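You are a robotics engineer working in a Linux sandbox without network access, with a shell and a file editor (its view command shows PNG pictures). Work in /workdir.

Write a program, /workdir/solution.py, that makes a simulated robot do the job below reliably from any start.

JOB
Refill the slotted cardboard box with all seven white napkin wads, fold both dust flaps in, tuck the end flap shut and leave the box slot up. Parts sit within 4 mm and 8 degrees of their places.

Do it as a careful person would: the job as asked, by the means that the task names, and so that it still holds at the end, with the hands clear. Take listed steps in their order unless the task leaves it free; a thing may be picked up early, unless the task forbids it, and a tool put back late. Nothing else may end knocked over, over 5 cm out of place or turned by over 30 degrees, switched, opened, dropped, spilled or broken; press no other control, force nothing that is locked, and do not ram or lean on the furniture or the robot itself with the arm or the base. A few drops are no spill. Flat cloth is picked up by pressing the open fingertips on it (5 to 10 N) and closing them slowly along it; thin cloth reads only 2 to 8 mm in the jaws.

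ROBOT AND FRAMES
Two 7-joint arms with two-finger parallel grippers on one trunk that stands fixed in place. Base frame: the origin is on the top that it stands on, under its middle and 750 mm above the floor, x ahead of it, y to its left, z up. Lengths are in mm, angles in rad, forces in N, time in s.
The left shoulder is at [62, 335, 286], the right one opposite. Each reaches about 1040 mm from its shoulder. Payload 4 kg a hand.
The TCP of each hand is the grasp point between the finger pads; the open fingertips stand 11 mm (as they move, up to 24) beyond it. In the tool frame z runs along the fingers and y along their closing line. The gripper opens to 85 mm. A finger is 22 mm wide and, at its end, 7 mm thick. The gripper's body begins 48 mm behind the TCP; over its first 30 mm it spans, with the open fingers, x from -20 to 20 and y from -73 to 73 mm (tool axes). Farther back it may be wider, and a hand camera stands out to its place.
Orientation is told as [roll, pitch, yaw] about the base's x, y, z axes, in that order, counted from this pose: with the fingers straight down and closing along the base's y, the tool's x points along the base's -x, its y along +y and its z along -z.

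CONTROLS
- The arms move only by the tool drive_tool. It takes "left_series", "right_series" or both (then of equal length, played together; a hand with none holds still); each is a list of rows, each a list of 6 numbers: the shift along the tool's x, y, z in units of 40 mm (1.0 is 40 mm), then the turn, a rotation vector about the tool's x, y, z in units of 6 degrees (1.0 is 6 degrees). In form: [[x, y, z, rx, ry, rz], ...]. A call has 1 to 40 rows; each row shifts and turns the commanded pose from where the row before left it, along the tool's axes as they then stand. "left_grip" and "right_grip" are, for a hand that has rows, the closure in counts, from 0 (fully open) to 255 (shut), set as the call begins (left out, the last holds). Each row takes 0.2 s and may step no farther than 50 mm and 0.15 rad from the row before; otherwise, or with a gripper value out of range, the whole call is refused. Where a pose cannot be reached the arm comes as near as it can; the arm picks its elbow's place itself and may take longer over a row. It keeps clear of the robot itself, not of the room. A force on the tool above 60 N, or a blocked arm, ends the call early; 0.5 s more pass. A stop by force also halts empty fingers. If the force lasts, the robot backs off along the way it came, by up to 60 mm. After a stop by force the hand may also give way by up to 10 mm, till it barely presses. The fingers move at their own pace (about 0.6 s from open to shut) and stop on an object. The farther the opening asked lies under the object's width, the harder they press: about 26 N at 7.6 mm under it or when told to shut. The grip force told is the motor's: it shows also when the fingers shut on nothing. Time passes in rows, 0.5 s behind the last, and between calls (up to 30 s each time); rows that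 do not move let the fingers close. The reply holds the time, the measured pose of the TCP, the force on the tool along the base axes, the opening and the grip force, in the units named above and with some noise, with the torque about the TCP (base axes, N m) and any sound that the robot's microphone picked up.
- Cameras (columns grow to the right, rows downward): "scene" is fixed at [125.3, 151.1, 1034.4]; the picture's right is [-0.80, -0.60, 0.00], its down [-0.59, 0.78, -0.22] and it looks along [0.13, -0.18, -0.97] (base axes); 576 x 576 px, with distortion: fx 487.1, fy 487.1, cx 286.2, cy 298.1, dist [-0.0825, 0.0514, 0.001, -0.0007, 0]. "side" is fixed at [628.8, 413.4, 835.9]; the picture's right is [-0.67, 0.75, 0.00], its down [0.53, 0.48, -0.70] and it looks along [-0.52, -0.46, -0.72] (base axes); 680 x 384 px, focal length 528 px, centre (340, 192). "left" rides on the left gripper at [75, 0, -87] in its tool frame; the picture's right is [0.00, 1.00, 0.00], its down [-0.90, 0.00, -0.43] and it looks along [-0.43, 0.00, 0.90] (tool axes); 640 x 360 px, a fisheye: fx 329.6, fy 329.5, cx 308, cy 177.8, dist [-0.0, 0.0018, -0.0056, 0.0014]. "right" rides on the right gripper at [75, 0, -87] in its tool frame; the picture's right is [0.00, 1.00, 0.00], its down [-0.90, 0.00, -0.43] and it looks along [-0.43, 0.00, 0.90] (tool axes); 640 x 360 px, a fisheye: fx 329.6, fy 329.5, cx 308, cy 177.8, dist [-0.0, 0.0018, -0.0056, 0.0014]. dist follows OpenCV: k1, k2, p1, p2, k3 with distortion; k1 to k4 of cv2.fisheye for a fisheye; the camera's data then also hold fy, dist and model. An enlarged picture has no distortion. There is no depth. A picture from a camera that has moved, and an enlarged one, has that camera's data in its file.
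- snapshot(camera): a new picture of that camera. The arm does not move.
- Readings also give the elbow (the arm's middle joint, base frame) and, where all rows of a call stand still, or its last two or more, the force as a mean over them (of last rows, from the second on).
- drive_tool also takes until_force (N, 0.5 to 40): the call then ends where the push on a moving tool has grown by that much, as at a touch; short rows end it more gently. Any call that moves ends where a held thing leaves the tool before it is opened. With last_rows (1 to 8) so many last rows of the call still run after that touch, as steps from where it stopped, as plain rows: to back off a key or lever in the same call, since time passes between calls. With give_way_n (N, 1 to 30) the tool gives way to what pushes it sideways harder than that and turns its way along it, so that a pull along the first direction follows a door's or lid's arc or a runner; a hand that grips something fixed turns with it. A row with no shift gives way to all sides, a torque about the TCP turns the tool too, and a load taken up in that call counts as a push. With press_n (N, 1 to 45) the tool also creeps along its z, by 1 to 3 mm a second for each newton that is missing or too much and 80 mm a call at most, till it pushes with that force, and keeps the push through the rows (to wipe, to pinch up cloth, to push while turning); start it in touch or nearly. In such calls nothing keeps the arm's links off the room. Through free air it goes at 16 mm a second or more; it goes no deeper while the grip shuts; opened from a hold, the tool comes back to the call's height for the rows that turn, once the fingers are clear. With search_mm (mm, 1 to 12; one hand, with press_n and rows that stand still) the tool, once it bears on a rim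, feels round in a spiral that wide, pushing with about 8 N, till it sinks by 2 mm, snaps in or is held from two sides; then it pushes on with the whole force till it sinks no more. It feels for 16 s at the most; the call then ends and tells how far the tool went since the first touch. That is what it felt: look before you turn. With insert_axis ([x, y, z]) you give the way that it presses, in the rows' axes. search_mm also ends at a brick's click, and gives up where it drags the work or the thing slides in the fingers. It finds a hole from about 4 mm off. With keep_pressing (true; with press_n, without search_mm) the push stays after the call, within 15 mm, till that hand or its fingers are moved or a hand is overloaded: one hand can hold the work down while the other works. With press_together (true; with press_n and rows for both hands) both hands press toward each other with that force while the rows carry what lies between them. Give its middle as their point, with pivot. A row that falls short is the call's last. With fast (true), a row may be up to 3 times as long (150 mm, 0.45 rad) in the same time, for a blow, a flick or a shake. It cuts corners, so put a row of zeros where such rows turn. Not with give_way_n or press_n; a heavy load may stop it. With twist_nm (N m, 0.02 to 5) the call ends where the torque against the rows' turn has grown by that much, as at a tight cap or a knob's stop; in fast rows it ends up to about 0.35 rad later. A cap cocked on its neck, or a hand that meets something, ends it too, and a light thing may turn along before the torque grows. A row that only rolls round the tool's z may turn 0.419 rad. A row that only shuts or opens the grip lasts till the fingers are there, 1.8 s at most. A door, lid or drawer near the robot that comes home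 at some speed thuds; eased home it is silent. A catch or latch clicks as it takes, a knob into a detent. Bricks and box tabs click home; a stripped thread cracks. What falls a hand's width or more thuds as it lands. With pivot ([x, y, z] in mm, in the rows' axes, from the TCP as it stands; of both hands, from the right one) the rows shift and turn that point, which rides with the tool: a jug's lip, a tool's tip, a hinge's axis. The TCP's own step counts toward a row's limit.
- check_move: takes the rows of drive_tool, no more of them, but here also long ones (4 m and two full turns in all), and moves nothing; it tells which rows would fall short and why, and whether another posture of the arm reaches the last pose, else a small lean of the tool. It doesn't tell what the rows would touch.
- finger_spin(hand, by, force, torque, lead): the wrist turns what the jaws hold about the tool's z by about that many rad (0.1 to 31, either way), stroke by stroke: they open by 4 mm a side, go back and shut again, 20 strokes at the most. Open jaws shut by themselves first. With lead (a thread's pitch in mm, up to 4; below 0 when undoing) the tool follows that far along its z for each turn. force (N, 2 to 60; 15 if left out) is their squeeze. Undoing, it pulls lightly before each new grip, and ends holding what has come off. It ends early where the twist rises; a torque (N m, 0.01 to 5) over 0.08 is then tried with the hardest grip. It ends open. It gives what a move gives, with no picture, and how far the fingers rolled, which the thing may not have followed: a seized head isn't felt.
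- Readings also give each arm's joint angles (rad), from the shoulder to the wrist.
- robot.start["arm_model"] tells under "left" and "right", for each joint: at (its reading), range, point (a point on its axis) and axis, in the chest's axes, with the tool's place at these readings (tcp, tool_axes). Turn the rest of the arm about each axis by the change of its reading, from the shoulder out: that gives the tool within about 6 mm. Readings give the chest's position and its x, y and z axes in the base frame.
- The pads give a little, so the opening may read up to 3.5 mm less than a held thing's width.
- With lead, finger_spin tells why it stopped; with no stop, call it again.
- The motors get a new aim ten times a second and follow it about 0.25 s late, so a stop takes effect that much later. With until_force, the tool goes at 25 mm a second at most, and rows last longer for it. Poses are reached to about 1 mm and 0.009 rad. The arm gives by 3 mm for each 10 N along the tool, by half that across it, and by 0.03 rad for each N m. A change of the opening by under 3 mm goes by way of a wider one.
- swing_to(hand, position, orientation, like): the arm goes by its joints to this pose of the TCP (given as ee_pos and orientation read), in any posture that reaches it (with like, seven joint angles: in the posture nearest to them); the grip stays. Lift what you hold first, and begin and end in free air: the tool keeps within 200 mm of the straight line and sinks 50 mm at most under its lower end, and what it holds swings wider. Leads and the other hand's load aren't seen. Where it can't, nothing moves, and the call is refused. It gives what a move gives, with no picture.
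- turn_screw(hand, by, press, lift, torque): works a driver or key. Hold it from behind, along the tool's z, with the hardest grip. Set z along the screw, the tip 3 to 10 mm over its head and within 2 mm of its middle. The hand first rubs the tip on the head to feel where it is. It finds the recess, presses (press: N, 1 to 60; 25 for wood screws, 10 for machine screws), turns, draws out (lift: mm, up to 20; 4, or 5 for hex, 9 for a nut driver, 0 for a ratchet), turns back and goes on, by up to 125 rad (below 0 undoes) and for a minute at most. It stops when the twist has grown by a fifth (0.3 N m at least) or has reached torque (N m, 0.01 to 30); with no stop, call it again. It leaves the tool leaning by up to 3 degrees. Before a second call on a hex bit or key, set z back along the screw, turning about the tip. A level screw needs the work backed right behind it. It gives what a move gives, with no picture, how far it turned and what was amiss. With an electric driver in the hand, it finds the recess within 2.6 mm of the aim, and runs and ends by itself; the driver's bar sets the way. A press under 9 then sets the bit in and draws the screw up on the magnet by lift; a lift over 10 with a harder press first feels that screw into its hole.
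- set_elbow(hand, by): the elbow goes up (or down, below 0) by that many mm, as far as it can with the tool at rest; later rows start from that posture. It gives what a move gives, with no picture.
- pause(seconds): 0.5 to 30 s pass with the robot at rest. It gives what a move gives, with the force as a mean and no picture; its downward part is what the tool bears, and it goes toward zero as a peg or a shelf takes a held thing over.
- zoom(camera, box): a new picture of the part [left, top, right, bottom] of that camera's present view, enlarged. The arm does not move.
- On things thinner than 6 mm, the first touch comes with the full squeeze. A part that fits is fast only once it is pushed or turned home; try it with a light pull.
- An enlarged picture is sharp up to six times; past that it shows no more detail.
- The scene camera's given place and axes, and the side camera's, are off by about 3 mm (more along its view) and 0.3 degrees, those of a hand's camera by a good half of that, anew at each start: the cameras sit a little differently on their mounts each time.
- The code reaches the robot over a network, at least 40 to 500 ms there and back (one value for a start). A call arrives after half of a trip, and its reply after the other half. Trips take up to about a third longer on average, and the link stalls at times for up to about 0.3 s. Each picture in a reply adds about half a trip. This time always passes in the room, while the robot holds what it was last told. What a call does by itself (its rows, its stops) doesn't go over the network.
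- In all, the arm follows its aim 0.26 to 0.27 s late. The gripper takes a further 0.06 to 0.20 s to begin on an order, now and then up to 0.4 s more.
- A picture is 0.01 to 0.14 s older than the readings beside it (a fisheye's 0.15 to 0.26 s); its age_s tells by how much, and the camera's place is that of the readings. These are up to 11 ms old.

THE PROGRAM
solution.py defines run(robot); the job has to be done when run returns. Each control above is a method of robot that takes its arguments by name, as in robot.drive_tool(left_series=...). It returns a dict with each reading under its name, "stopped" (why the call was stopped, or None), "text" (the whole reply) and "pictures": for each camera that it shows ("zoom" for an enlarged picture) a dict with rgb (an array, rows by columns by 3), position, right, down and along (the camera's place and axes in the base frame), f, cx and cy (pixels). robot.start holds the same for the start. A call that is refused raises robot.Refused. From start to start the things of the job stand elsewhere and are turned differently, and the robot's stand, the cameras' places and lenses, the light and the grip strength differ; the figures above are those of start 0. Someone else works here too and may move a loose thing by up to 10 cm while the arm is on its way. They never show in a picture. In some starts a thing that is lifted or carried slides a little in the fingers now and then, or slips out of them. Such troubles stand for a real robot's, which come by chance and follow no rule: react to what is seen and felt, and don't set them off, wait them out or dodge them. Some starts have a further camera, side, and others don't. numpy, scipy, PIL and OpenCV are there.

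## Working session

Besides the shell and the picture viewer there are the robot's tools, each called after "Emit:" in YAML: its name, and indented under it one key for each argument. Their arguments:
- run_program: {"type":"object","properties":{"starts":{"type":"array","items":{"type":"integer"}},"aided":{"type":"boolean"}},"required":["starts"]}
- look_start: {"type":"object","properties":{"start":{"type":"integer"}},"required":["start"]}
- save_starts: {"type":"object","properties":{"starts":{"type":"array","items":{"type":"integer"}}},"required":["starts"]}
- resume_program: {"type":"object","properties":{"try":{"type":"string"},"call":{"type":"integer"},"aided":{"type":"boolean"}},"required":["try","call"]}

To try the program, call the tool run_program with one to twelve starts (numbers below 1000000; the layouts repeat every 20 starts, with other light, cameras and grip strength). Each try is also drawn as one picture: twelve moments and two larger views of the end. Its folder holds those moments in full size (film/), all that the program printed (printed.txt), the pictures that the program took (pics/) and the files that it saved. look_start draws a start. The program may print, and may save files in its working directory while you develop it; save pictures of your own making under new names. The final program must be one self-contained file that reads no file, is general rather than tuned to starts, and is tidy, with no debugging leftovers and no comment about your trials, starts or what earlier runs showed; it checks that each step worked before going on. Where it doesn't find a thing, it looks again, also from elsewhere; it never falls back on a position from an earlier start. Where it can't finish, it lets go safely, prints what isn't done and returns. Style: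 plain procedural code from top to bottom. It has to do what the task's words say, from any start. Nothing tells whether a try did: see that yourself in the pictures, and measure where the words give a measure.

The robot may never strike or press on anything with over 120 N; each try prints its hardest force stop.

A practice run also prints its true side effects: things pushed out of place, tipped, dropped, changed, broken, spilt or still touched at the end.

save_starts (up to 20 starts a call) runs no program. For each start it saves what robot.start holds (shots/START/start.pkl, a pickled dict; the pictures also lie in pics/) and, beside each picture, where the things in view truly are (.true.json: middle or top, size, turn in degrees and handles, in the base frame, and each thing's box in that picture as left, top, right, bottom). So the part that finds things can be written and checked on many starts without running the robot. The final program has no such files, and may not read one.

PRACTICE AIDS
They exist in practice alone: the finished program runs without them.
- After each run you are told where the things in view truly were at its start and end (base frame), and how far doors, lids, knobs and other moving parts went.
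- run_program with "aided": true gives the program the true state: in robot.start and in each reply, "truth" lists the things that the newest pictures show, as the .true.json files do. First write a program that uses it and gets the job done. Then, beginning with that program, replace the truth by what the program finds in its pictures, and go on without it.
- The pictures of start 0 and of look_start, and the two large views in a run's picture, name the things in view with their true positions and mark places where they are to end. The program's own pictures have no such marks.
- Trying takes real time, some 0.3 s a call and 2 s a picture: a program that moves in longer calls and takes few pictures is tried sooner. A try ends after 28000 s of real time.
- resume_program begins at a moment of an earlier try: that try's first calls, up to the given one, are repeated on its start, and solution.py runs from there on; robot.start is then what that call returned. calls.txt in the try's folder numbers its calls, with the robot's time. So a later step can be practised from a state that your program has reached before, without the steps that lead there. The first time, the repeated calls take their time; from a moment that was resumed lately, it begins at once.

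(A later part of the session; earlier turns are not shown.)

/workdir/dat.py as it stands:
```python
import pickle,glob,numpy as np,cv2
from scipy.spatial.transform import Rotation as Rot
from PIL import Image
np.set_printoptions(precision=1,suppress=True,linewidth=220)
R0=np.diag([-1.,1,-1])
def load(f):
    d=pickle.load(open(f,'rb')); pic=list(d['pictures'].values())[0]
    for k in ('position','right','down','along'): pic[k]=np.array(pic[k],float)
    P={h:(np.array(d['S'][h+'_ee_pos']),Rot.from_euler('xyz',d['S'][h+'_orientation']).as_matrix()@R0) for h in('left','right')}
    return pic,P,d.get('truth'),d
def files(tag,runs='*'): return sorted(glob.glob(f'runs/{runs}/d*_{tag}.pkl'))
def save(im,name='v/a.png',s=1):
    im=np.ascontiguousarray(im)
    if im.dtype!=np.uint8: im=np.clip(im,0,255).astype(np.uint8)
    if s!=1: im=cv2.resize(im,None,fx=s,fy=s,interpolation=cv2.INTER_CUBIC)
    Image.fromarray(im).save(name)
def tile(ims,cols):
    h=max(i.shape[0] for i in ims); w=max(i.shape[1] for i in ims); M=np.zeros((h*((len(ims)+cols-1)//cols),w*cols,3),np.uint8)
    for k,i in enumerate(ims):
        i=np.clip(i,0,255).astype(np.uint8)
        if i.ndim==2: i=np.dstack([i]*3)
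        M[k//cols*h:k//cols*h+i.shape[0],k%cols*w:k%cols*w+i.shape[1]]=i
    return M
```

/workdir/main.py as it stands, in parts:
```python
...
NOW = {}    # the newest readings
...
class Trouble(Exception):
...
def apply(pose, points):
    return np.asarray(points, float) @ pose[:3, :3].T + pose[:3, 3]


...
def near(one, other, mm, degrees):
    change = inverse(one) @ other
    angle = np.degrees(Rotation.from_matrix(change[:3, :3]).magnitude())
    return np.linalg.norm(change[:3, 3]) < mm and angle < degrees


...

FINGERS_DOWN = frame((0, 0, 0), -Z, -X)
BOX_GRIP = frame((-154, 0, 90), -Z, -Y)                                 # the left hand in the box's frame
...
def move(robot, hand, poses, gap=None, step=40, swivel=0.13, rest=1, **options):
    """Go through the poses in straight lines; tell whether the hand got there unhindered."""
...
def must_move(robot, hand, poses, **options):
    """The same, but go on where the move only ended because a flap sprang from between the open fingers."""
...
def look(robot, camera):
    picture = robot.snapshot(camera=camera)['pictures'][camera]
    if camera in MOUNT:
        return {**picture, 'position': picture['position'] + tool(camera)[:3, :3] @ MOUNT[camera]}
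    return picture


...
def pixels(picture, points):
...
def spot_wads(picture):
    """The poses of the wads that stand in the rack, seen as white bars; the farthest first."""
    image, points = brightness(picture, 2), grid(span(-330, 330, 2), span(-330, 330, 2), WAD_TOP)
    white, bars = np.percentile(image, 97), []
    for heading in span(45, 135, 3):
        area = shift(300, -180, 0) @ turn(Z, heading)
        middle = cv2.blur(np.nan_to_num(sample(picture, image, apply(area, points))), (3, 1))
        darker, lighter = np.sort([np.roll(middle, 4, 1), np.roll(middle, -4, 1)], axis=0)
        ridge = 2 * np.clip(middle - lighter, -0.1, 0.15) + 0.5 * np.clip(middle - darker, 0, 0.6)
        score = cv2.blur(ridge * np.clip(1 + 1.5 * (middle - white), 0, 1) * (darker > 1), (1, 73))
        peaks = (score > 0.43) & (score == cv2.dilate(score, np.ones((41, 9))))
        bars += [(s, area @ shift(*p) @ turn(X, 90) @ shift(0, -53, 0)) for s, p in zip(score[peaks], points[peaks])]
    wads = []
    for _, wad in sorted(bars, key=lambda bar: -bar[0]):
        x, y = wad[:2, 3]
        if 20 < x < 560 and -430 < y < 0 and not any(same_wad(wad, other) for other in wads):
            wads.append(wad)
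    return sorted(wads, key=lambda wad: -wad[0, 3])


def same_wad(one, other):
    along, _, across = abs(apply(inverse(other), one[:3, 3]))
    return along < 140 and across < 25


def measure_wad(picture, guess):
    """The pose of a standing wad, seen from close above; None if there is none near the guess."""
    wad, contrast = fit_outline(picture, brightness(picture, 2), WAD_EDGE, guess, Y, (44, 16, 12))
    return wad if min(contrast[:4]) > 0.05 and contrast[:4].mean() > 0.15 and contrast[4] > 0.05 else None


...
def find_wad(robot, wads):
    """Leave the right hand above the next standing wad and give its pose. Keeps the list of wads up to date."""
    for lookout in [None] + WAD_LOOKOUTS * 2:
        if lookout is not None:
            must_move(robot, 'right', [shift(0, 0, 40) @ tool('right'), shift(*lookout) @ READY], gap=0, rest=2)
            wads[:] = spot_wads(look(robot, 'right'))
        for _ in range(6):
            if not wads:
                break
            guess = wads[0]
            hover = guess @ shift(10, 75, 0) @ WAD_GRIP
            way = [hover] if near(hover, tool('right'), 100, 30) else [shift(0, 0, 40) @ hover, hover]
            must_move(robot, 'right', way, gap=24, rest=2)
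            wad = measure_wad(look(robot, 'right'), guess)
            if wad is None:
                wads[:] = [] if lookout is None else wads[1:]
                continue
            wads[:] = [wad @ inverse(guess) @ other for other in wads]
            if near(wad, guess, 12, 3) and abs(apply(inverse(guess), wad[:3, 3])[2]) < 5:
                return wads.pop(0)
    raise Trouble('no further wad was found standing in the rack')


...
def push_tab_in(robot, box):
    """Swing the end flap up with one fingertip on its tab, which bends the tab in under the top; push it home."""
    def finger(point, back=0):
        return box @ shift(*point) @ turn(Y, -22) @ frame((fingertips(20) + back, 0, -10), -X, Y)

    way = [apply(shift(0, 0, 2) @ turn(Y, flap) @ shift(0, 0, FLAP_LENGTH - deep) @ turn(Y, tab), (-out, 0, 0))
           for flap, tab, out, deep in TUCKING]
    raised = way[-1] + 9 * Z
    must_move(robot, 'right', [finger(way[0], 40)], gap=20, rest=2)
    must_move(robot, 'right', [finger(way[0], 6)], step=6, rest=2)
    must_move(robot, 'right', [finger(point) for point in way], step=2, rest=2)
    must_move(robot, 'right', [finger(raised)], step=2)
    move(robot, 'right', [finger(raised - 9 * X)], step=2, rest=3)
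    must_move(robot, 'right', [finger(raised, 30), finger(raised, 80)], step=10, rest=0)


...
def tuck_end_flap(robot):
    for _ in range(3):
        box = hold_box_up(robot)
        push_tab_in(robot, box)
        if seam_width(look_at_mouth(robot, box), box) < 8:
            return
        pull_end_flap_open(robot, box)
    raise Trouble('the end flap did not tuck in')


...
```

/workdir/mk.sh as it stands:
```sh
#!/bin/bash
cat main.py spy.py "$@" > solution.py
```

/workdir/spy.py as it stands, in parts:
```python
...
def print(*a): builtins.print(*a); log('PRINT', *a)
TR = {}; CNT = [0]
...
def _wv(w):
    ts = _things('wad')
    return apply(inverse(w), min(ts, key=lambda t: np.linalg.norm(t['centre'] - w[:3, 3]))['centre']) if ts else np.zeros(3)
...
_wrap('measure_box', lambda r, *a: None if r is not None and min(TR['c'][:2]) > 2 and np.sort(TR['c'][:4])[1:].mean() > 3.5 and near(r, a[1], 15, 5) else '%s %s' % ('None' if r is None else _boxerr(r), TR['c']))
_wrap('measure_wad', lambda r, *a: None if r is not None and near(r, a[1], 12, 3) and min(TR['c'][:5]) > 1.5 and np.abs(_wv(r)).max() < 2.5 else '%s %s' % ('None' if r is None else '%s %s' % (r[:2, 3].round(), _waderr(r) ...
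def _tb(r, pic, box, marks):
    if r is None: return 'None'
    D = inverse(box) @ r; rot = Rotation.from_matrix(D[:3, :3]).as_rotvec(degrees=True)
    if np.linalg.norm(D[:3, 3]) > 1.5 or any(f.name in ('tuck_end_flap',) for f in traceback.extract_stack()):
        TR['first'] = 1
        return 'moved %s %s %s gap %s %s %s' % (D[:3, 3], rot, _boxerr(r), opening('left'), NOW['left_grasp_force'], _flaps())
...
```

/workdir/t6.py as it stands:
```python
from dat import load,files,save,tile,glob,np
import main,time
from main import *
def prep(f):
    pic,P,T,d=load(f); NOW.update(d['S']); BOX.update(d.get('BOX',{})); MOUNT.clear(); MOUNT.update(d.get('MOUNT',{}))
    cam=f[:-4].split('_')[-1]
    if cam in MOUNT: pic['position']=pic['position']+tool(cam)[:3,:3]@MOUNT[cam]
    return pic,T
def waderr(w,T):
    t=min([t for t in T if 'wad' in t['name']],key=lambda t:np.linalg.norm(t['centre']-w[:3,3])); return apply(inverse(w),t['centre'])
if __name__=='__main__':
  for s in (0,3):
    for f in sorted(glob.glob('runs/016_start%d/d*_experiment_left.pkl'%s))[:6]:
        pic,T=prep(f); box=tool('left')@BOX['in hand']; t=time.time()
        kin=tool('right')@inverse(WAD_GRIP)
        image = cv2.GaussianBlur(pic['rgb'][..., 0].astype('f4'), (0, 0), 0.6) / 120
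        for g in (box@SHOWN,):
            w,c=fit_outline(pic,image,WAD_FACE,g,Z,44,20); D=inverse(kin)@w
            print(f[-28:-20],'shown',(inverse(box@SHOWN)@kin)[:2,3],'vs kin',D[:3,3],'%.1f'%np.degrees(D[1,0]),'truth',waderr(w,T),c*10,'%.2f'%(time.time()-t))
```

Emit:
run_program:
  starts: [15,13,18,19]
  aided: true

```text
start 15: the program ran to its end; ended at 382 s after 184 calls; force stops 0; side effects: none; picture: runs/022_start15/film.png
truly, at the start (base frame, mm): slotted cardboard box middle [180.0, 80.0, 41.0], turned 88.0 degrees; white napkin wad middle [400.0, -298.0, 61.0], turned 70.0 degrees; white napkin wad middle [361.0, -283.0, 61.0], turned 70.0 degrees; white napkin wad middle [322.0, -269.0, 61.0], turned 70.0 degrees; white napkin wad middle [282.0, -254.0, 61.0], turned 70.0 degrees; white napkin wad middle [243.0, -240.0, 61.0], turned 70.0 degrees; white napkin wad middle [203.0, -225.0, 61.0], turned 70.0 degrees; white napkin wad middle [164.0, -211.0, 61.0], turned 70.0 degrees; wooden peg rack middle [282.0, -254.0, 28.0], turned 70.0 degrees; front dust flap middle [243.0, -28.0, 39.0], turned to 111.0 degrees (shut 0.0, open 120.0); tuck tab middle [174.0, -78.0, 46.0], turned to 45.0 degrees (shut 0.0, open 80.0)
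truly, at the end (base frame, mm): slotted cardboard box middle [180.0, 81.0, 41.0], turned 88.0 degrees; white napkin wad middle [185.0, 94.0, 6.0], turned -92.0 degrees; white napkin wad middle [183.0, 94.0, 15.0], turned -92.0 degrees; white napkin wad middle [177.0, 94.0, 23.0], turned -92.0 degrees; white napkin wad middle [189.0, 94.0, 31.0], turned -92.0 degrees; white napkin wad middle [188.0, 94.0, 40.0], turned -92.0 degrees; white napkin wad middle [188.0, 94.0, 48.0], turned -92.0 degrees; white napkin wad middle [188.0, 94.0, 57.0], turned -92.0 degrees; tuck tab middle [177.0, -1.0, 79.0], turned to 3.1 degrees (shut 0.0, open 80.0); box end flap middle [177.0, -10.0, 42.0], turned to -0.0 degrees (shut 0.0, open 90.0); front dust flap middle [221.0, -9.0, 39.0], turned to 1.5 degrees (shut 0.0, open 120.0); rear dust flap middle [134.0, -6.0, 39.0], turned to 1.5 degrees (shut 0.0, open 120.0); artificial rose bunch middle [-157.0, 195.0, 129.0], turned 90.0 degrees; wooden peg rack middle [284.0, -255.0, 28.0], turned 70.0 degrees; flower pot middle [-178.0, 172.0, 40.0], turned 102.0 degrees
truly, parts that move: front dust flap turns from 0 (shut) to 120 (open) degrees: 111 at the start, 1.5 to 111 on the way, 1.5 at the end; tuck tab turns from 0 (shut) to 80 (open) degrees: 45 at the start, -25 to 45 on the way, 3.1 at the end; rear dust flap turns from 0 (shut) to 120 (open) degrees: 111.1 at the start, 0.9 to 111.1 on the way, 1.5 at the end; box end flap turns from 0 (shut) to 90 (open) degrees: 61.4 at the start, -0 to 75 on the way, -0 at the end
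The box is filled, shut and lies slot up.

start 13: the program ran to its end; ended at 386 s after 182 calls; force stops 0; side effects: none; picture: runs/022_start13/film.png
truly, at the start (base frame, mm): slotted cardboard box middle [180.0, 80.0, 41.0], turned 88.0 degrees; white napkin wad middle [390.0, -168.0, 61.0], turned 88.0 degrees; white napkin wad middle [348.0, -167.0, 61.0], turned 88.0 degrees; white napkin wad middle [306.0, -166.0, 61.0], turned 88.0 degrees; white napkin wad middle [264.0, -164.0, 61.0], turned 88.0 degrees; white napkin wad middle [222.0, -163.0, 61.0], turned 88.0 degrees; white napkin wad middle [181.0, -161.0, 61.0], turned 88.0 degrees; white napkin wad middle [139.0, -160.0, 61.0], turned 88.0 degrees; wooden peg rack middle [264.0, -164.0, 28.0], turned 88.0 degrees; front dust flap middle [243.0, -28.0, 39.0], turned to 111.0 degrees (shut 0.0, open 120.0)
truly, at the end (base frame, mm): slotted cardboard box middle [180.0, 81.0, 41.0], turned 88.0 degrees; white napkin wad middle [189.0, 94.0, 6.0], turned -92.0 degrees; white napkin wad middle [189.0, 94.0, 15.0], turned -92.0 degrees; white napkin wad middle [189.0, 94.0, 23.0], turned -92.0 degrees; white napkin wad middle [188.0, 94.0, 31.0], turned -92.0 degrees; white napkin wad middle [184.0, 94.0, 40.0], turned -92.0 degrees; white napkin wad middle [171.0, 94.0, 48.0], turned -92.0 degrees; white napkin wad middle [188.0, 94.0, 57.0], turned -92.0 degrees; tuck tab middle [177.0, -1.0, 79.0], turned to 3.1 degrees (shut 0.0, open 80.0); box end flap middle [177.0, -9.0, 42.0], turned to -0.0 degrees (shut 0.0, open 90.0); front dust flap middle [220.0, -9.0, 39.0], turned to 1.5 degrees (shut 0.0, open 120.0); rear dust flap middle [133.0, -6.0, 39.0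], turned to 1.5 degrees (shut 0.0, open 120.0); artificial rose bunch middle [-157.0, 195.0, 129.0], turned 90.0 degrees; wooden peg rack middle [285.0, -165.0, 28.0], turned 88.0 degrees; flower pot middle [-178.0, 172.0, 40.0], turned 102.0 degrees
truly, parts that move: front dust flap turns from 0 (shut) to 120 (open) degrees: 111 at the start, 0.8 to 111 on the way, 1.5 at the end; rear dust flap turns from 0 (shut) to 120 (open) degrees: 111.1 at the start, 0.1 to 111.1 on the way, 1.5 at the end; box end flap turns from 0 (shut) to 90 (open) degrees: 61.4 at the start, -0 to 75.1 on the way, -0 at the end; tuck tab turns from 0 (shut) to 80 (open) degrees: 45 at the start, -25.9 to 45 on the way, 3.1 at the end
The box is filled, shut and lies slot up.

start 18: the program ran to its end; ended at 332 s after 171 calls; force stops 0; side effects: none; picture: runs/022_start18/film.png
truly, at the start (base frame, mm): slotted cardboard box middle [180.0, 80.0, 41.0], turned 88.0 degrees; white napkin wad middle [396.0, -211.0, 61.0], turned 81.0 degrees; white napkin wad middle [354.0, -204.0, 61.0], turned 81.0 degrees; white napkin wad middle [313.0, -198.0, 61.0], turned 81.0 degrees; white napkin wad middle [271.0, -191.0, 61.0], turned 81.0 degrees; white napkin wad middle [230.0, -185.0, 61.0], turned 81.0 degrees; white napkin wad middle [188.0, -179.0, 61.0], turned 81.0 degrees; white napkin wad middle [147.0, -172.0, 61.0], turned 81.0 degrees; front dust flap middle [243.0, -28.0, 39.0], turned to 111.0 degrees (shut 0.0, open 120.0)
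truly, at the end (base frame, mm): slotted cardboard box middle [181.0, 81.0, 41.0], turned 88.0 degrees; white napkin wad middle [185.0, 94.0, 6.0], turned -92.0 degrees; white napkin wad middle [187.0, 94.0, 15.0], turned -92.0 degrees; white napkin wad middle [188.0, 94.0, 23.0], turned -92.0 degrees; white napkin wad middle [186.0, 94.0, 32.0], turned -92.0 degrees; white napkin wad middle [186.0, 94.0, 40.0], turned -92.0 degrees; white napkin wad middle [282.0, -119.0, 47.0], turned -131.0 degrees; white napkin wad middle [184.0, 94.0, 48.0], turned -92.0 degrees; rear dust flap middle [112.0, -22.0, 39.0], turned to 105.9 degrees (shut 0.0, open 120.0); front dust flap middle [243.0, -27.0, 39.0], turned to 105.9 degrees (shut 0.0, open 120.0); box end flap middle [177.0, -44.0, 17.0], turned to 66.2 degrees (shut 0.0, open 90.0); tuck tab middle [175.0, -81.0, 40.0], turned to 44.9 degrees (shut 0.0, open 80.0); artificial rose bunch middle [-157.0, 195.0, 129.0], turned 90.0 degrees; wooden peg rack middle [257.0, -189.0, 28.0], turned 83.0 degrees; flower pot middle [-178.0, 172.0, 40.0], turned 102.0 degrees
truly, parts that move: front dust flap turns from 0 (shut) to 120 (open) degrees: 111 at the start, 105.9 to 111 on the way, 105.9 at the end; rear dust flap turns from 0 (shut) to 120 (open) degrees: 111.1 at the start, 105.9 to 111.1 on the way, 105.9 at the end; box end flap turns from 0 (shut) to 90 (open) degrees: 61.4 at the start, 61.4 to 66.2 on the way, 66.2 at the end; tuck tab turns from 0 (shut) to 80 (open) degrees: 45 at the start, 44.9 to 45 on the way, 44.9 at the end
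Stopped: the right arm did not get where it was sent. Not done: filling the box, folding the dust flaps, tucking the end flap, leaving the box slot up.

start 19: the program ran to its end; ended at 423 s after 193 calls; force stops 0; side effects: none; picture: runs/022_start19/film.png
truly, at the start (base frame, mm): slotted cardboard box middle [230.0, 30.0, 41.0], turned 88.0 degrees; white napkin wad middle [435.0, -319.0, 61.0], turned 70.0 degrees; white napkin wad middle [395.0, -304.0, 61.0], turned 70.0 degrees; white napkin wad middle [356.0, -290.0, 61.0], turned 70.0 degrees; white napkin wad middle [316.0, -275.0, 61.0], turned 70.0 degrees; white napkin wad middle [277.0, -261.0, 61.0], turned 70.0 degrees; white napkin wad middle [237.0, -247.0, 61.0], turned 70.0 degrees; white napkin wad middle [198.0, -232.0, 61.0], turned 70.0 degrees; front dust flap middle [294.0, -78.0, 39.0], turned to 111.0 degrees (shut 0.0, open 120.0); tuck tab middle [224.0, -128.0, 46.0], turned to 45.0 degrees (shut 0.0, open 80.0); box end flap middle [226.0, -94.0, 20.0], turned to 61.4 degrees (shut 0.0, open 90.0)
truly, at the end (base frame, mm): slotted cardboard box middle [231.0, 35.0, 41.0], turned 88.0 degrees; white napkin wad middle [231.0, 48.0, 6.0], turned -92.0 degrees; white napkin wad middle [235.0, 48.0, 15.0], turned -92.0 degrees; white napkin wad middle [229.0, 48.0, 23.0], turned -92.0 degrees; white napkin wad middle [236.0, 48.0, 31.0], turned -92.0 degrees; white napkin wad middle [236.0, 48.0, 40.0], turned -92.0 degrees; white napkin wad middle [226.0, 48.0, 48.0], turned -92.0 degrees; white napkin wad middle [238.0, 48.0, 57.0], turned -92.0 degrees; tuck tab middle [228.0, -47.0, 79.0], turned to 3.1 degrees (shut 0.0, open 80.0);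 front dust flap middle [271.0, -55.0, 39.0], turned to 1.5 degrees (shut 0.0, open 120.0); box end flap middle [228.0, -56.0, 42.0], turned to -0.0 degrees (shut 0.0, open 90.0); rear dust flap middle [184.0, -52.0, 39.0], turned to 1.5 degrees (shut 0.0, open 120.0); artificial rose bunch middle [-106.0, 145.0, 129.0], turned 90.0 degrees; wooden peg rack middle [324.0, -278.0, 28.0], turned 71.0 degrees; flower pot middle [-128.0, 122.0, 40.0], turned 102.0 degrees
truly, parts that move: front dust flap turns from 0 (shut) to 120 (open) degrees: 111 at the start, 1.5 to 111 on the way, 1.5 at the end; tuck tab turns from 0 (shut) to 80 (open) degrees: 45 at the start, -24.7 to 45 on the way, 3.1 at the end; box end flap turns from 0 (shut) to 90 (open) degrees: 61.4 at the start, -0 to 75 on the way, -0 at the end; rear dust flap turns from 0 (shut) to 120 (open) degrees: 111.1 at the start, -0.3 to 111.1 on the way, 1.5 at the end
The box is filled, shut and lies slot up.
```

```bash
cd /workdir; for s in 18 15 13 19; do echo == $s; cat runs/022_start$s/log.txt | cut -c1-260; done
```

```text
== 18
 14 #11 calibrate_camera [-0.2 -0.5 -0.3]
 20 #16 grip_box c [0.4 0.6 0. ] hinge [0.5 1.4 0. ]
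 42 #24 measure_wad [ 393. -212.] err [1.4 0.  2.7] yaw -0.5 [ 8.2 12.5  8.   5.8 10.3  7. ]
153 #78 measure_wad [ 262. -192.] err [ 1.1 -0.   1.8] yaw -0.5 [ 8.4 13.2  7.7  7.6  9.   7.5]
191 #98 measure_wad [ 219. -186.] err [ 1.5 -0.   2.2] yaw 0.3 [ 8.7 11.4  8.7  6.2  5.6  0. ]
210 #109 measure_held_wad off [  7.2 -14.6] 9.0 err [-1.6  0.7 -0.3] yaw 0.0 006777706050401
238 #124 take_wad r [ 182. -123.  233.] F [ 0.  -0.2 -0.1] gap 0.0  stopped in row 10 (right hand): the held thing left the tool; the commanded pose is now the measured one 
260 #137 put_wad_in r [ 289. -115.  379.] F [-0.1 -0.1 -0.2] gap 0.0  stopped in row 19 (right hand): the held thing left the tool; the commanded pose is now the measured one heard: thud
270 #138 put_wad_back done
312 #162 find_wad r [ 138. -309.  221.] F [ 0.8 -1.3  0. ] gap 24.0 [ 0.1  0.1 -0.6  2.3 -3.  -1.4  0. ]  right hand out of reach, approached as far as the arm can: row 7 (row 7: the arm would meet the robot's body; 
314 PRINT Stopped: the right arm did not get where it was sent. Not done: filling the box, folding the dust flaps, tucking the end flap, leaving the box slot up.
314 FAILED ['fill_box', 'take_wad', 'find_wad', 'must_move']
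332 END bo 66 fr 106 re 106 tu 45 1.0 2.0 3.1 4.0 5.0 5.0 6.0
== 15
 13 #11 calibrate_camera [-1.2  1.3  1.4]
 20 #16 grip_box c [0.2 0.9 0. ] hinge [0.2 1.5 0. ]
280 #141 measure_held_wad None 300000040300000
283 #143 measure_held_wad off [ -6.6 -14.9] 11.9 err [ 1.8  0.6 -0.4] yaw 1.1 006777606050403
340 #167 end_flap_angle 47.0 bo 44 fr 16 re 16 tu 45
340 #168 track_box moved [-0.1  0.1 -0.1] [0. 0. 0.] c [0.2 0.2 0.9] hinge [1.3 0.4 0.8] gap 47.9 21.4 bo 44 fr 16 re 16 tu 45
364 #176 seam_width 7.0 bo -0 fr 2 re 2 tu 3
382 PRINT The box is filled, shut and lies slot up.
382 END bo -0 fr 2 re 2 tu 3 1.1 2.1 3.1 4.0 5.1 6.1 7.0
== 13
 14 #11 calibrate_camera [ 0.2  0.9 -3.8]
 21 #16 grip_box c [-0.1 -0.8  0. ] hinge [-0.  -0.2  0. ]
 43 #24 measure_wad [ 393. -169.] err [ 0.5  0.  -3. ] yaw -0.2 [ 7.2 11.   7.   5.9  8.8  4.7]
 80 #42 measure_wad [ 354. -167.] err [ 0.1  0.  -2.8] yaw -0.2 [ 7.3 10.8  7.5  6.1  8.5  5. ]
117 #60 measure_wad [ 313. -166.] err [ 0.5 -0.  -2.4] yaw -0.2 [ 7.1 10.9  6.7  6.4  7.5  4.2]
119 #62 measure_wad [ 314. -166.] err [ 0.5 -0.  -2.7] yaw -0.2 [ 8.  11.8  7.1  6.7  7.6  4.1]
156 #80 measure_wad [ 275. -164.] err [-0.2 -0.  -2.9] yaw -0.2 [ 7.5 12.   7.8  7.   8.9  5.3]
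193 #98 measure_wad [ 237. -163.] err [-0.1  0.  -2.6] yaw 0.0 [ 8.  14.1  7.6  6.7  7.6  5. ]
231 #116 measure_wad [ 198. -162.] err [ 0.5  0.  -2.6] yaw 0.2 [ 8.1 13.5  7.7  6.6  8.6  5.8]
269 #134 measure_wad [ 159. -160.] err [ 0.3  0.  -2.6] yaw 0.0 [ 8.3 14.8  8.2  6.4  9.1  4.9]
342 #165 end_flap_angle 47.0 bo 45 fr 17 re 17 tu 45
342 #166 track_box moved [-0.  -0.1 -0. ] [-0.  0. -0.] c [ 0.2 -1.5  0.5] hinge [ 0.9 -1.1  0.7] gap 47.9 32.4 bo 45 fr 17 re 17 tu 45
367 #174 seam_width 6.5 bo -0 fr 2 re 2 tu 3
386 PRINT The box is filled, shut and lies slot up.
386 END bo -0 fr 2 re 2 tu 3 1.0 2.0 3.0 4.0 5.0 6.0 7.0
== 19
 14 #11 calibrate_camera [-1.1 -1.4 -0.8]
 21 #16 grip_box c [-0.5 -1.8  0. ] hinge [ 0.5 -1.3  0. ]
138 #69 measure_held_wad off [ 0.9 -5.3] 4.5 err [-0.  -0.5 -0.6] yaw 0.0 788887505050403
349 #165 end_flap_angle 45.0 bo 45 fr 17 re 17 tu 45
349 #166 track_box moved [-0.1 -0.1 -0.2] [-0.1  0.1  0. ] c [-0.6 -1.8  0.8] hinge [ 0.  -1.5  1. ] gap 47.7 29.6 bo 45 fr 17 re 17 tu 45
365 #171 push_tab_in r [256. 192. 215.] F [0.5 1.  0.9] gap 19.8  stopped in row 3 (right hand): the held thing left the tool; the commanded pose is now the measured one 
373 #174 seam_width 12.0 bo 4 fr 3 re 3 tu 0
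380 #177 track_box moved [-0.2 -0.2 -0.1] [ 0.1  0.  -0.1] c [-0.5 -2.  -0. ] hinge [ 0.  -1.4  0.1] gap 47.9 29.9 bo 4 fr 3 re 3 tu 0
404 #185 seam_width 6.5 bo -0 fr 2 re 2 tu 3
423 PRINT The box is filled, shut and lies slot up.
423 END bo -0 fr 2 re 2 tu 3 1.0 1.9 2.9 3.9 4.9 5.9 6.9
```

View /workdir/runs/022_start18/film.png

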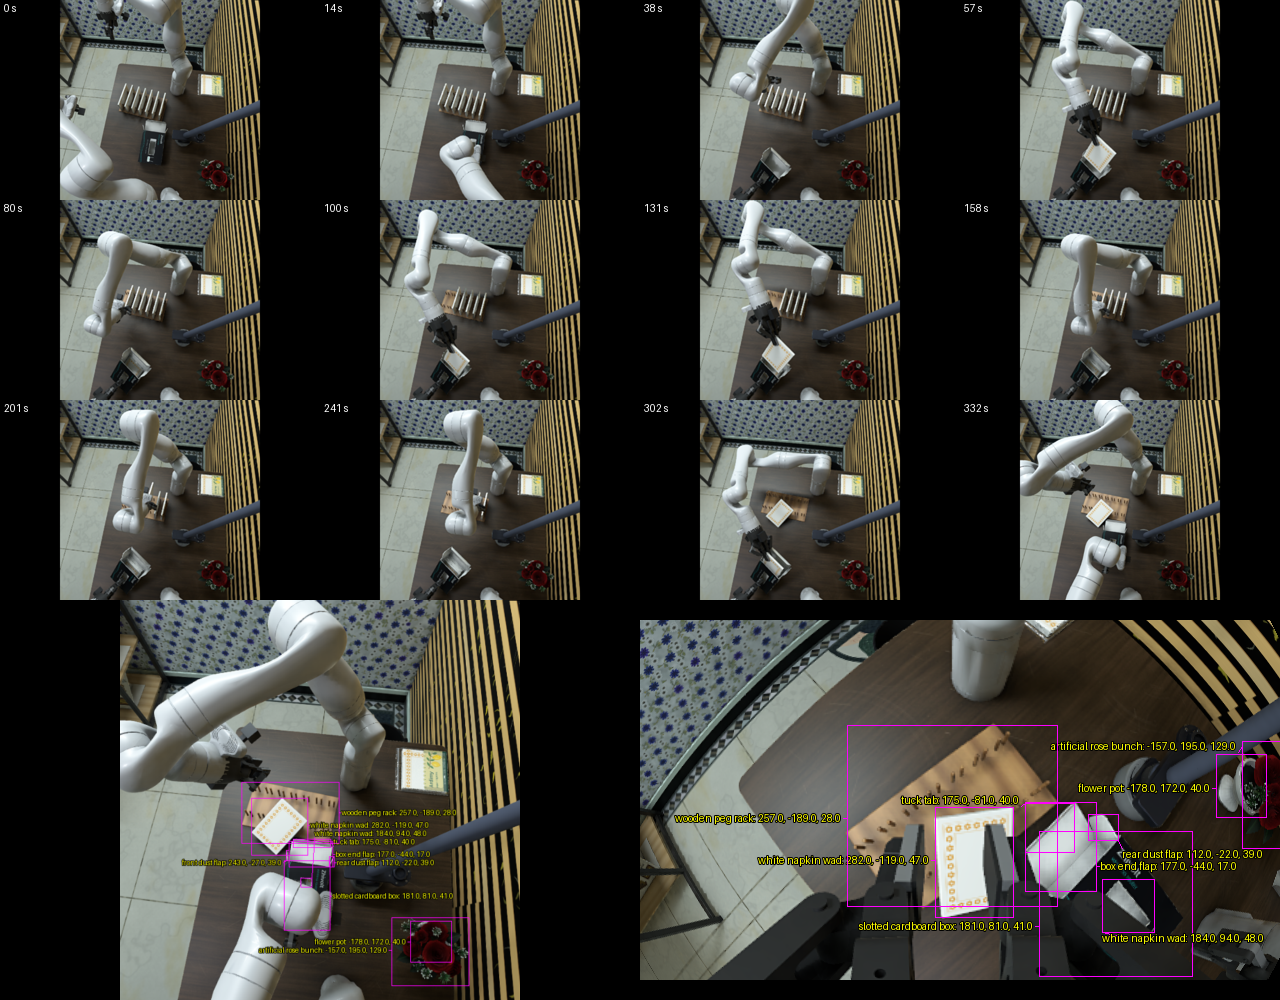

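```bash
cd /workdir && ls runs/022_start18 | tr '\n' ' '; echo; sed -n 112,145p runs/022_start18/calls.txt | cut -c1-220; python - <<'E'
from t6 import *
for f in sorted(glob.glob('runs/022_start18/d1[1-6]*.pkl')):
    pic,T=prep(f)
    print(f[17:],NOW['time_s'],NOW['right_finger_gap'],NOW['right_grasp_force'],[(np.round(t['centre']).tolist(),t['yaw']) for t in T if 'wad' in t['name'] and t['centre'][1]<0])
print([t for t in T if 'wad' in t['name'] or 'rack' in t['name']])
E
```

```text
calls.txt d001_find_box_scene.pkl d002_find_box_side.pkl d003_find_box_left.pkl d005_find_box_left.pkl d006_calibrate_camera_left.pkl d008_calibrate_camera_left.pkl d010_calibrate_camera_left.pkl d013_find_box_left.pkl d016_grip_box_left.pkl d018_held_box_left.pkl d022_find_wad_right.pkl d024_find_wad_right.pkl d029_held_box_left.pkl d033_check_grip_left.pkl d038_held_box_left.pkl d039_wad_arrived_left.pkl d042_find_wad_right.pkl d047_held_box_left.pkl d051_check_grip_left.pkl d056_held_box_left.pkl d057_wad_arrived_left.pkl d060_find_wad_right.pkl d065_held_box_left.pkl d069_check_grip_left.pkl d074_held_box_left.pkl d075_wad_arrived_left.pkl d078_find_wad_right.pkl d080_find_wad_right.pkl d085_held_box_left.pkl d089_check_grip_left.pkl d094_held_box_left.pkl d095_wad_arrived_left.pkl d098_find_wad_right.pkl d100_find_wad_right.pkl d105_held_box_left.pkl d109_check_grip_left.pkl d111_check_grip_left.pkl d116_held_box_left.pkl d117_wad_arrived_left.pkl d120_find_wad_right.pkl d129_find_wad_right.pkl d131_find_wad_right.pkl d136_held_box_left.pkl d139_held_box_left.pkl d140_wad_arrived_left.pkl d143_find_wad_right.pkl d145_find_wad_right.pkl d150_held_box_left.pkl d154_check_grip_left.pkl d159_held_box_left.pkl d160_wad_arrived_left.pkl d163_let_go_left.pkl d164_let_go_right.pkl d165_let_go_scene.pkl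 d168_held_box_left.pkl film film.png log.txt pics printed.txt solution.py 
112 215.4 s drive_tool
113 219.6 s drive_tool
114 221.2 s drive_tool
115 227.3 s drive_tool
116 227.4 s snapshot
117 227.6 s snapshot
118 229.5 s swing_to
119 231.7 s drive_tool
120 231.8 s snapshot
121 233.0 s drive_tool
122 236.0 s drive_tool
123 237.8 s drive_tool
124 240.8 s drive_tool
125 242.5 s drive_tool
126 245.9 s drive_tool
127 246.8 s swing_to
128 248.6 s drive_tool
129 248.7 s snapshot
130 251.3 s drive_tool
131 251.4 s snapshot
132 252.6 s drive_tool
133 255.7 s drive_tool
134 257.5 s drive_tool
135 260.1 s drive_tool
136 260.2 s snapshot
137 265.3 s drive_tool
138 269.5 s drive_tool
139 269.6 s snapshot
140 269.8 s snapshot
141 271.8 s swing_to
142 273.6 s drive_tool
143 273.7 s snapshot
144 276.8 s drive_tool
145 276.9 s snapshot
d111_check_grip_left.pkl 212.7 8.3 41.0 [([177.0, -180.0, 61.0], 83.0), ([135.0, -174.0, 61.0], 83.0)]
d116_held_box_left.pkl 227.3 20.1 0.1 [([177.0, -180.0, 61.0], 83.0), ([135.0, -174.0, 61.0], 83.0)]
d117_wad_arrived_left.pkl 227.3 20.1 0.1 [([177.0, -180.0, 61.0], 83.0), ([135.0, -174.0, 61.0], 83.0)]
d120_find_wad_right.pkl 231.7 23.7 0.0 [([177.0, -180.0, 61.0], 83.0), ([135.0, -174.0, 61.0], 83.0)]
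d129_find_wad_right.pkl 248.6 0.1 33.0 [([177.0, -171.0, 61.0], 83.0), ([134.0, -175.0, 61.0], 83.0)]
d131_find_wad_right.pkl 251.3 24.2 0.1 [([177.0, -171.0, 61.0], 83.0), ([134.0, -175.0, 61.0], 83.0)]
d136_held_box_left.pkl 260.1 8.4 41.1 [([176.0, -172.0, 192.0], 84.0), ([134.0, -175.0, 61.0], 83.0)]
d139_held_box_left.pkl 269.5 0.0 32.9 [([283.0, -120.0, 47.0], -131.0), ([134.0, -175.0, 61.0], 83.0)]
d140_wad_arrived_left.pkl 269.5 0.0 32.9 [([283.0, -120.0, 47.0], -131.0), ([134.0, -175.0, 61.0], 83.0)]
d143_find_wad_right.pkl 273.6 0.0 32.8 [([283.0, -120.0, 47.0], -131.0), ([134.0, -175.0, 61.0], 83.0)]
d145_find_wad_right.pkl 276.8 24.0 0.0 [([283.0, -120.0, 47.0], -131.0), ([134.0, -175.0, 61.0], 83.0)]
d150_held_box_left.pkl 285.5 8.5 40.8 [([282.0, -119.0, 47.0], -131.0), ([132.0, -174.0, 192.0], 84.0)]
d154_check_grip_left.pkl 294.6 8.5 41.1 [([282.0, -119.0, 47.0], -131.0)]
d159_held_box_left.pkl 309.4 20.0 0.1 [([282.0, -119.0, 47.0], -131.0)]
d160_wad_arrived_left.pkl 309.4 20.0 0.1 [([282.0, -119.0, 47.0], -131.0)]
d163_let_go_left.pkl 314.1 24.0 0.0 [([282.0, -119.0, 47.0], -131.0)]
d164_let_go_right.pkl 314.1 24.0 0.0 [([282.0, -119.0, 47.0], -131.0)]
d165_let_go_scene.pkl 314.1 24.0 0.0 [([282.0, -119.0, 47.0], -131.0)]
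d168_held_box_left.pkl 324.2 24.0 0.0 [([282.0, -119.0, 47.0], -131.0)]
[{'name': 'white napkin wad', 'centre': [184.0, 95.0, 31.0], 'size': [148.0, 106.0, 8.0], 'yaw': -93.0, 'tilt': 0, 'foot_top_z': [26.0, 35.0]}, {'name': 'white napkin wad', 'centre': [186.0, 95.0, 39.0], 'size': [148.0, 106.0, 8.0], 'yaw': -93.0, 'tilt': 0, 'foot_top_z': [34.0, 44.0]}, {'name': 'white napkin wad', 'centre': [187.0, 95.0, 47.0], 'size': [148.0, 106.0, 8.0], 'yaw': -93.0, 'tilt': 0, 'foot_top_z': [43.0, 52.0]}, {'name': 'white napkin wad', 'centre': [184.0, 95.0, 56.0], 'size': [148.0, 106.0, 8.0], 'yaw': -93.0, 'tilt': 0, 'foot_top_z': [51.0, 61.0]}, {'name': 'white napkin wad', 'centre': [184.0, 95.0, 64.0], 'size': [148.0, 106.0, 8.0], 'yaw': -93.0, 'tilt': 0, 'foot_top_z': [60.0, 69.0]}, {'name': 'white napkin wad', 'centre': [282.0, -119.0, 47.0], 'size': [148.0, 106.0, 8.0], 'yaw': -131.0, 'tilt': 29, 'foot_top_z': [0.0, 94.0]}, {'name': 'white napkin wad', 'centre': [183.0, 95.0, 73.0], 'size': [148.0, 106.0, 8.0], 'yaw': -93.0, 'tilt': 0, 'foot_top_z': [68.0, 78.0]}, {'name': 'wooden peg rack', 'centre': [257.0, -189.0, 28.0], 'size': [162.0, 290.0, 56.0], 'yaw': 83.0, 'tilt': 0, 'foot_top_z': [0.0, 56.0]}]
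```

```bash
cd /workdir && python - <<'E'
s=open('main.py').read()
s=s.replace("""    move(robot, 'right', [finger(raised - 9 * X)], step=2, rest=3)""","""    must_move(robot, 'right', [finger(raised - 9 * X)], step=2, rest=3)""")
s=s.replace("box), box) < 8:","box), box) < 9.5:")
s=s.replace("""            must_move(robot, 'right', way, gap=24, rest=2)
            wad = measure_wad(look(robot, 'right'), guess)
""","""            wad = measure_wad(look(robot, 'right'), guess) if move(robot, 'right', way, gap=24, rest=2) else None
""")
open('main.py','w').write(s)
E
./mk.sh; python - <<'E'
from t6 import *
ims=[]
for f in ['d129_find_wad_right','d143_find_wad_right','d164_let_go_right','d163_let_go_left']:
    pic,T=prep('runs/022_start18/%s.pkl'%f); im=pic['rgb'].copy()
    if 'right' in f:
      for w in spot_wads(pic):
        p=pixels(pic,apply(w,[(-74,53,0),(74,53,0)])).astype(int); cv2.line(im,tuple(p[0].tolist()),tuple(p[1].tolist()),(255,0,0),1); print(f,w[:3,3])
    ims.append(im)
save(tile(ims,2))
E
```

```text
d129_find_wad_right [ 176.1 -173.    61. ]
d129_find_wad_right [ 133.2 -178.6   61. ]
d129_find_wad_right [  85. -361.   61.]
d143_find_wad_right [ 133.4 -176.6   61. ]
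d143_find_wad_right [  85. -361.   61.]
```

View /workdir/v/a.png

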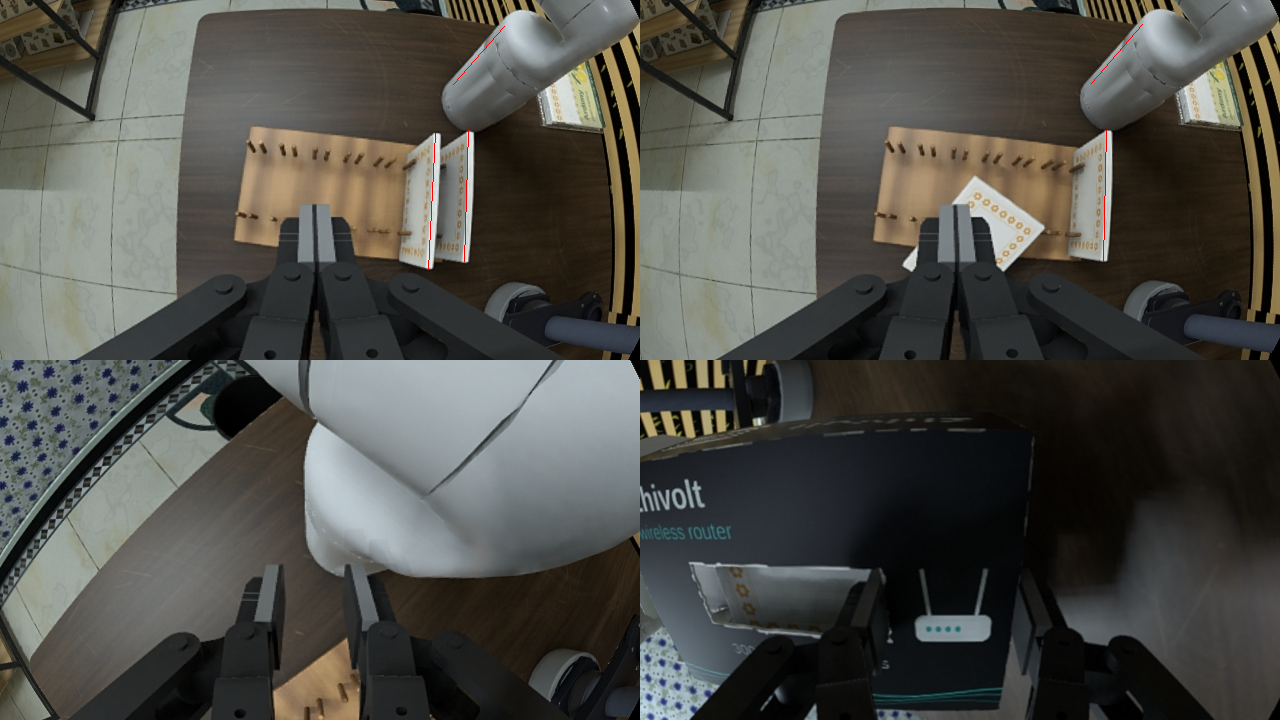

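```bash
cd /workdir && python - <<'E'
s=open('main.py').read()
s=s.replace("""        if 20 < x < 560 and -430 < y < 0 and not any(same_wad(wad, other) for other in wads):
""","""        on_table = 20 < x < 560 and -430 < y < 0 and np.hypot(x - RIGHT_BASE[0], y - RIGHT_BASE[1]) > 90
        if on_table and not any(same_wad(wad, other) for other in wads):
""")
s=s.replace("""FINGERS_DOWN = frame""","""RIGHT_BASE = 62, -335
FINGERS_DOWN = frame""",1)
open('main.py','w').write(s)
s=open('spy.py').read()
s=s.replace("np.abs(_wv(r)).max() < 2.5","np.abs(_wv(r)).max() < 4").replace("near(r, a[1], 12, 3) and min(TR['c'][:5]) > 1.5","near(r, a[1], 25, 5) and min(TR['c'][:5]) > 1.5")
s=s.replace(" or any(f.name in ('tuck_end_flap',) for f in traceback.extract_stack())","")
open('spy.py','w').write(s)
E
./mk.sh; python -c "import solution"
```

```text
(no output)
```

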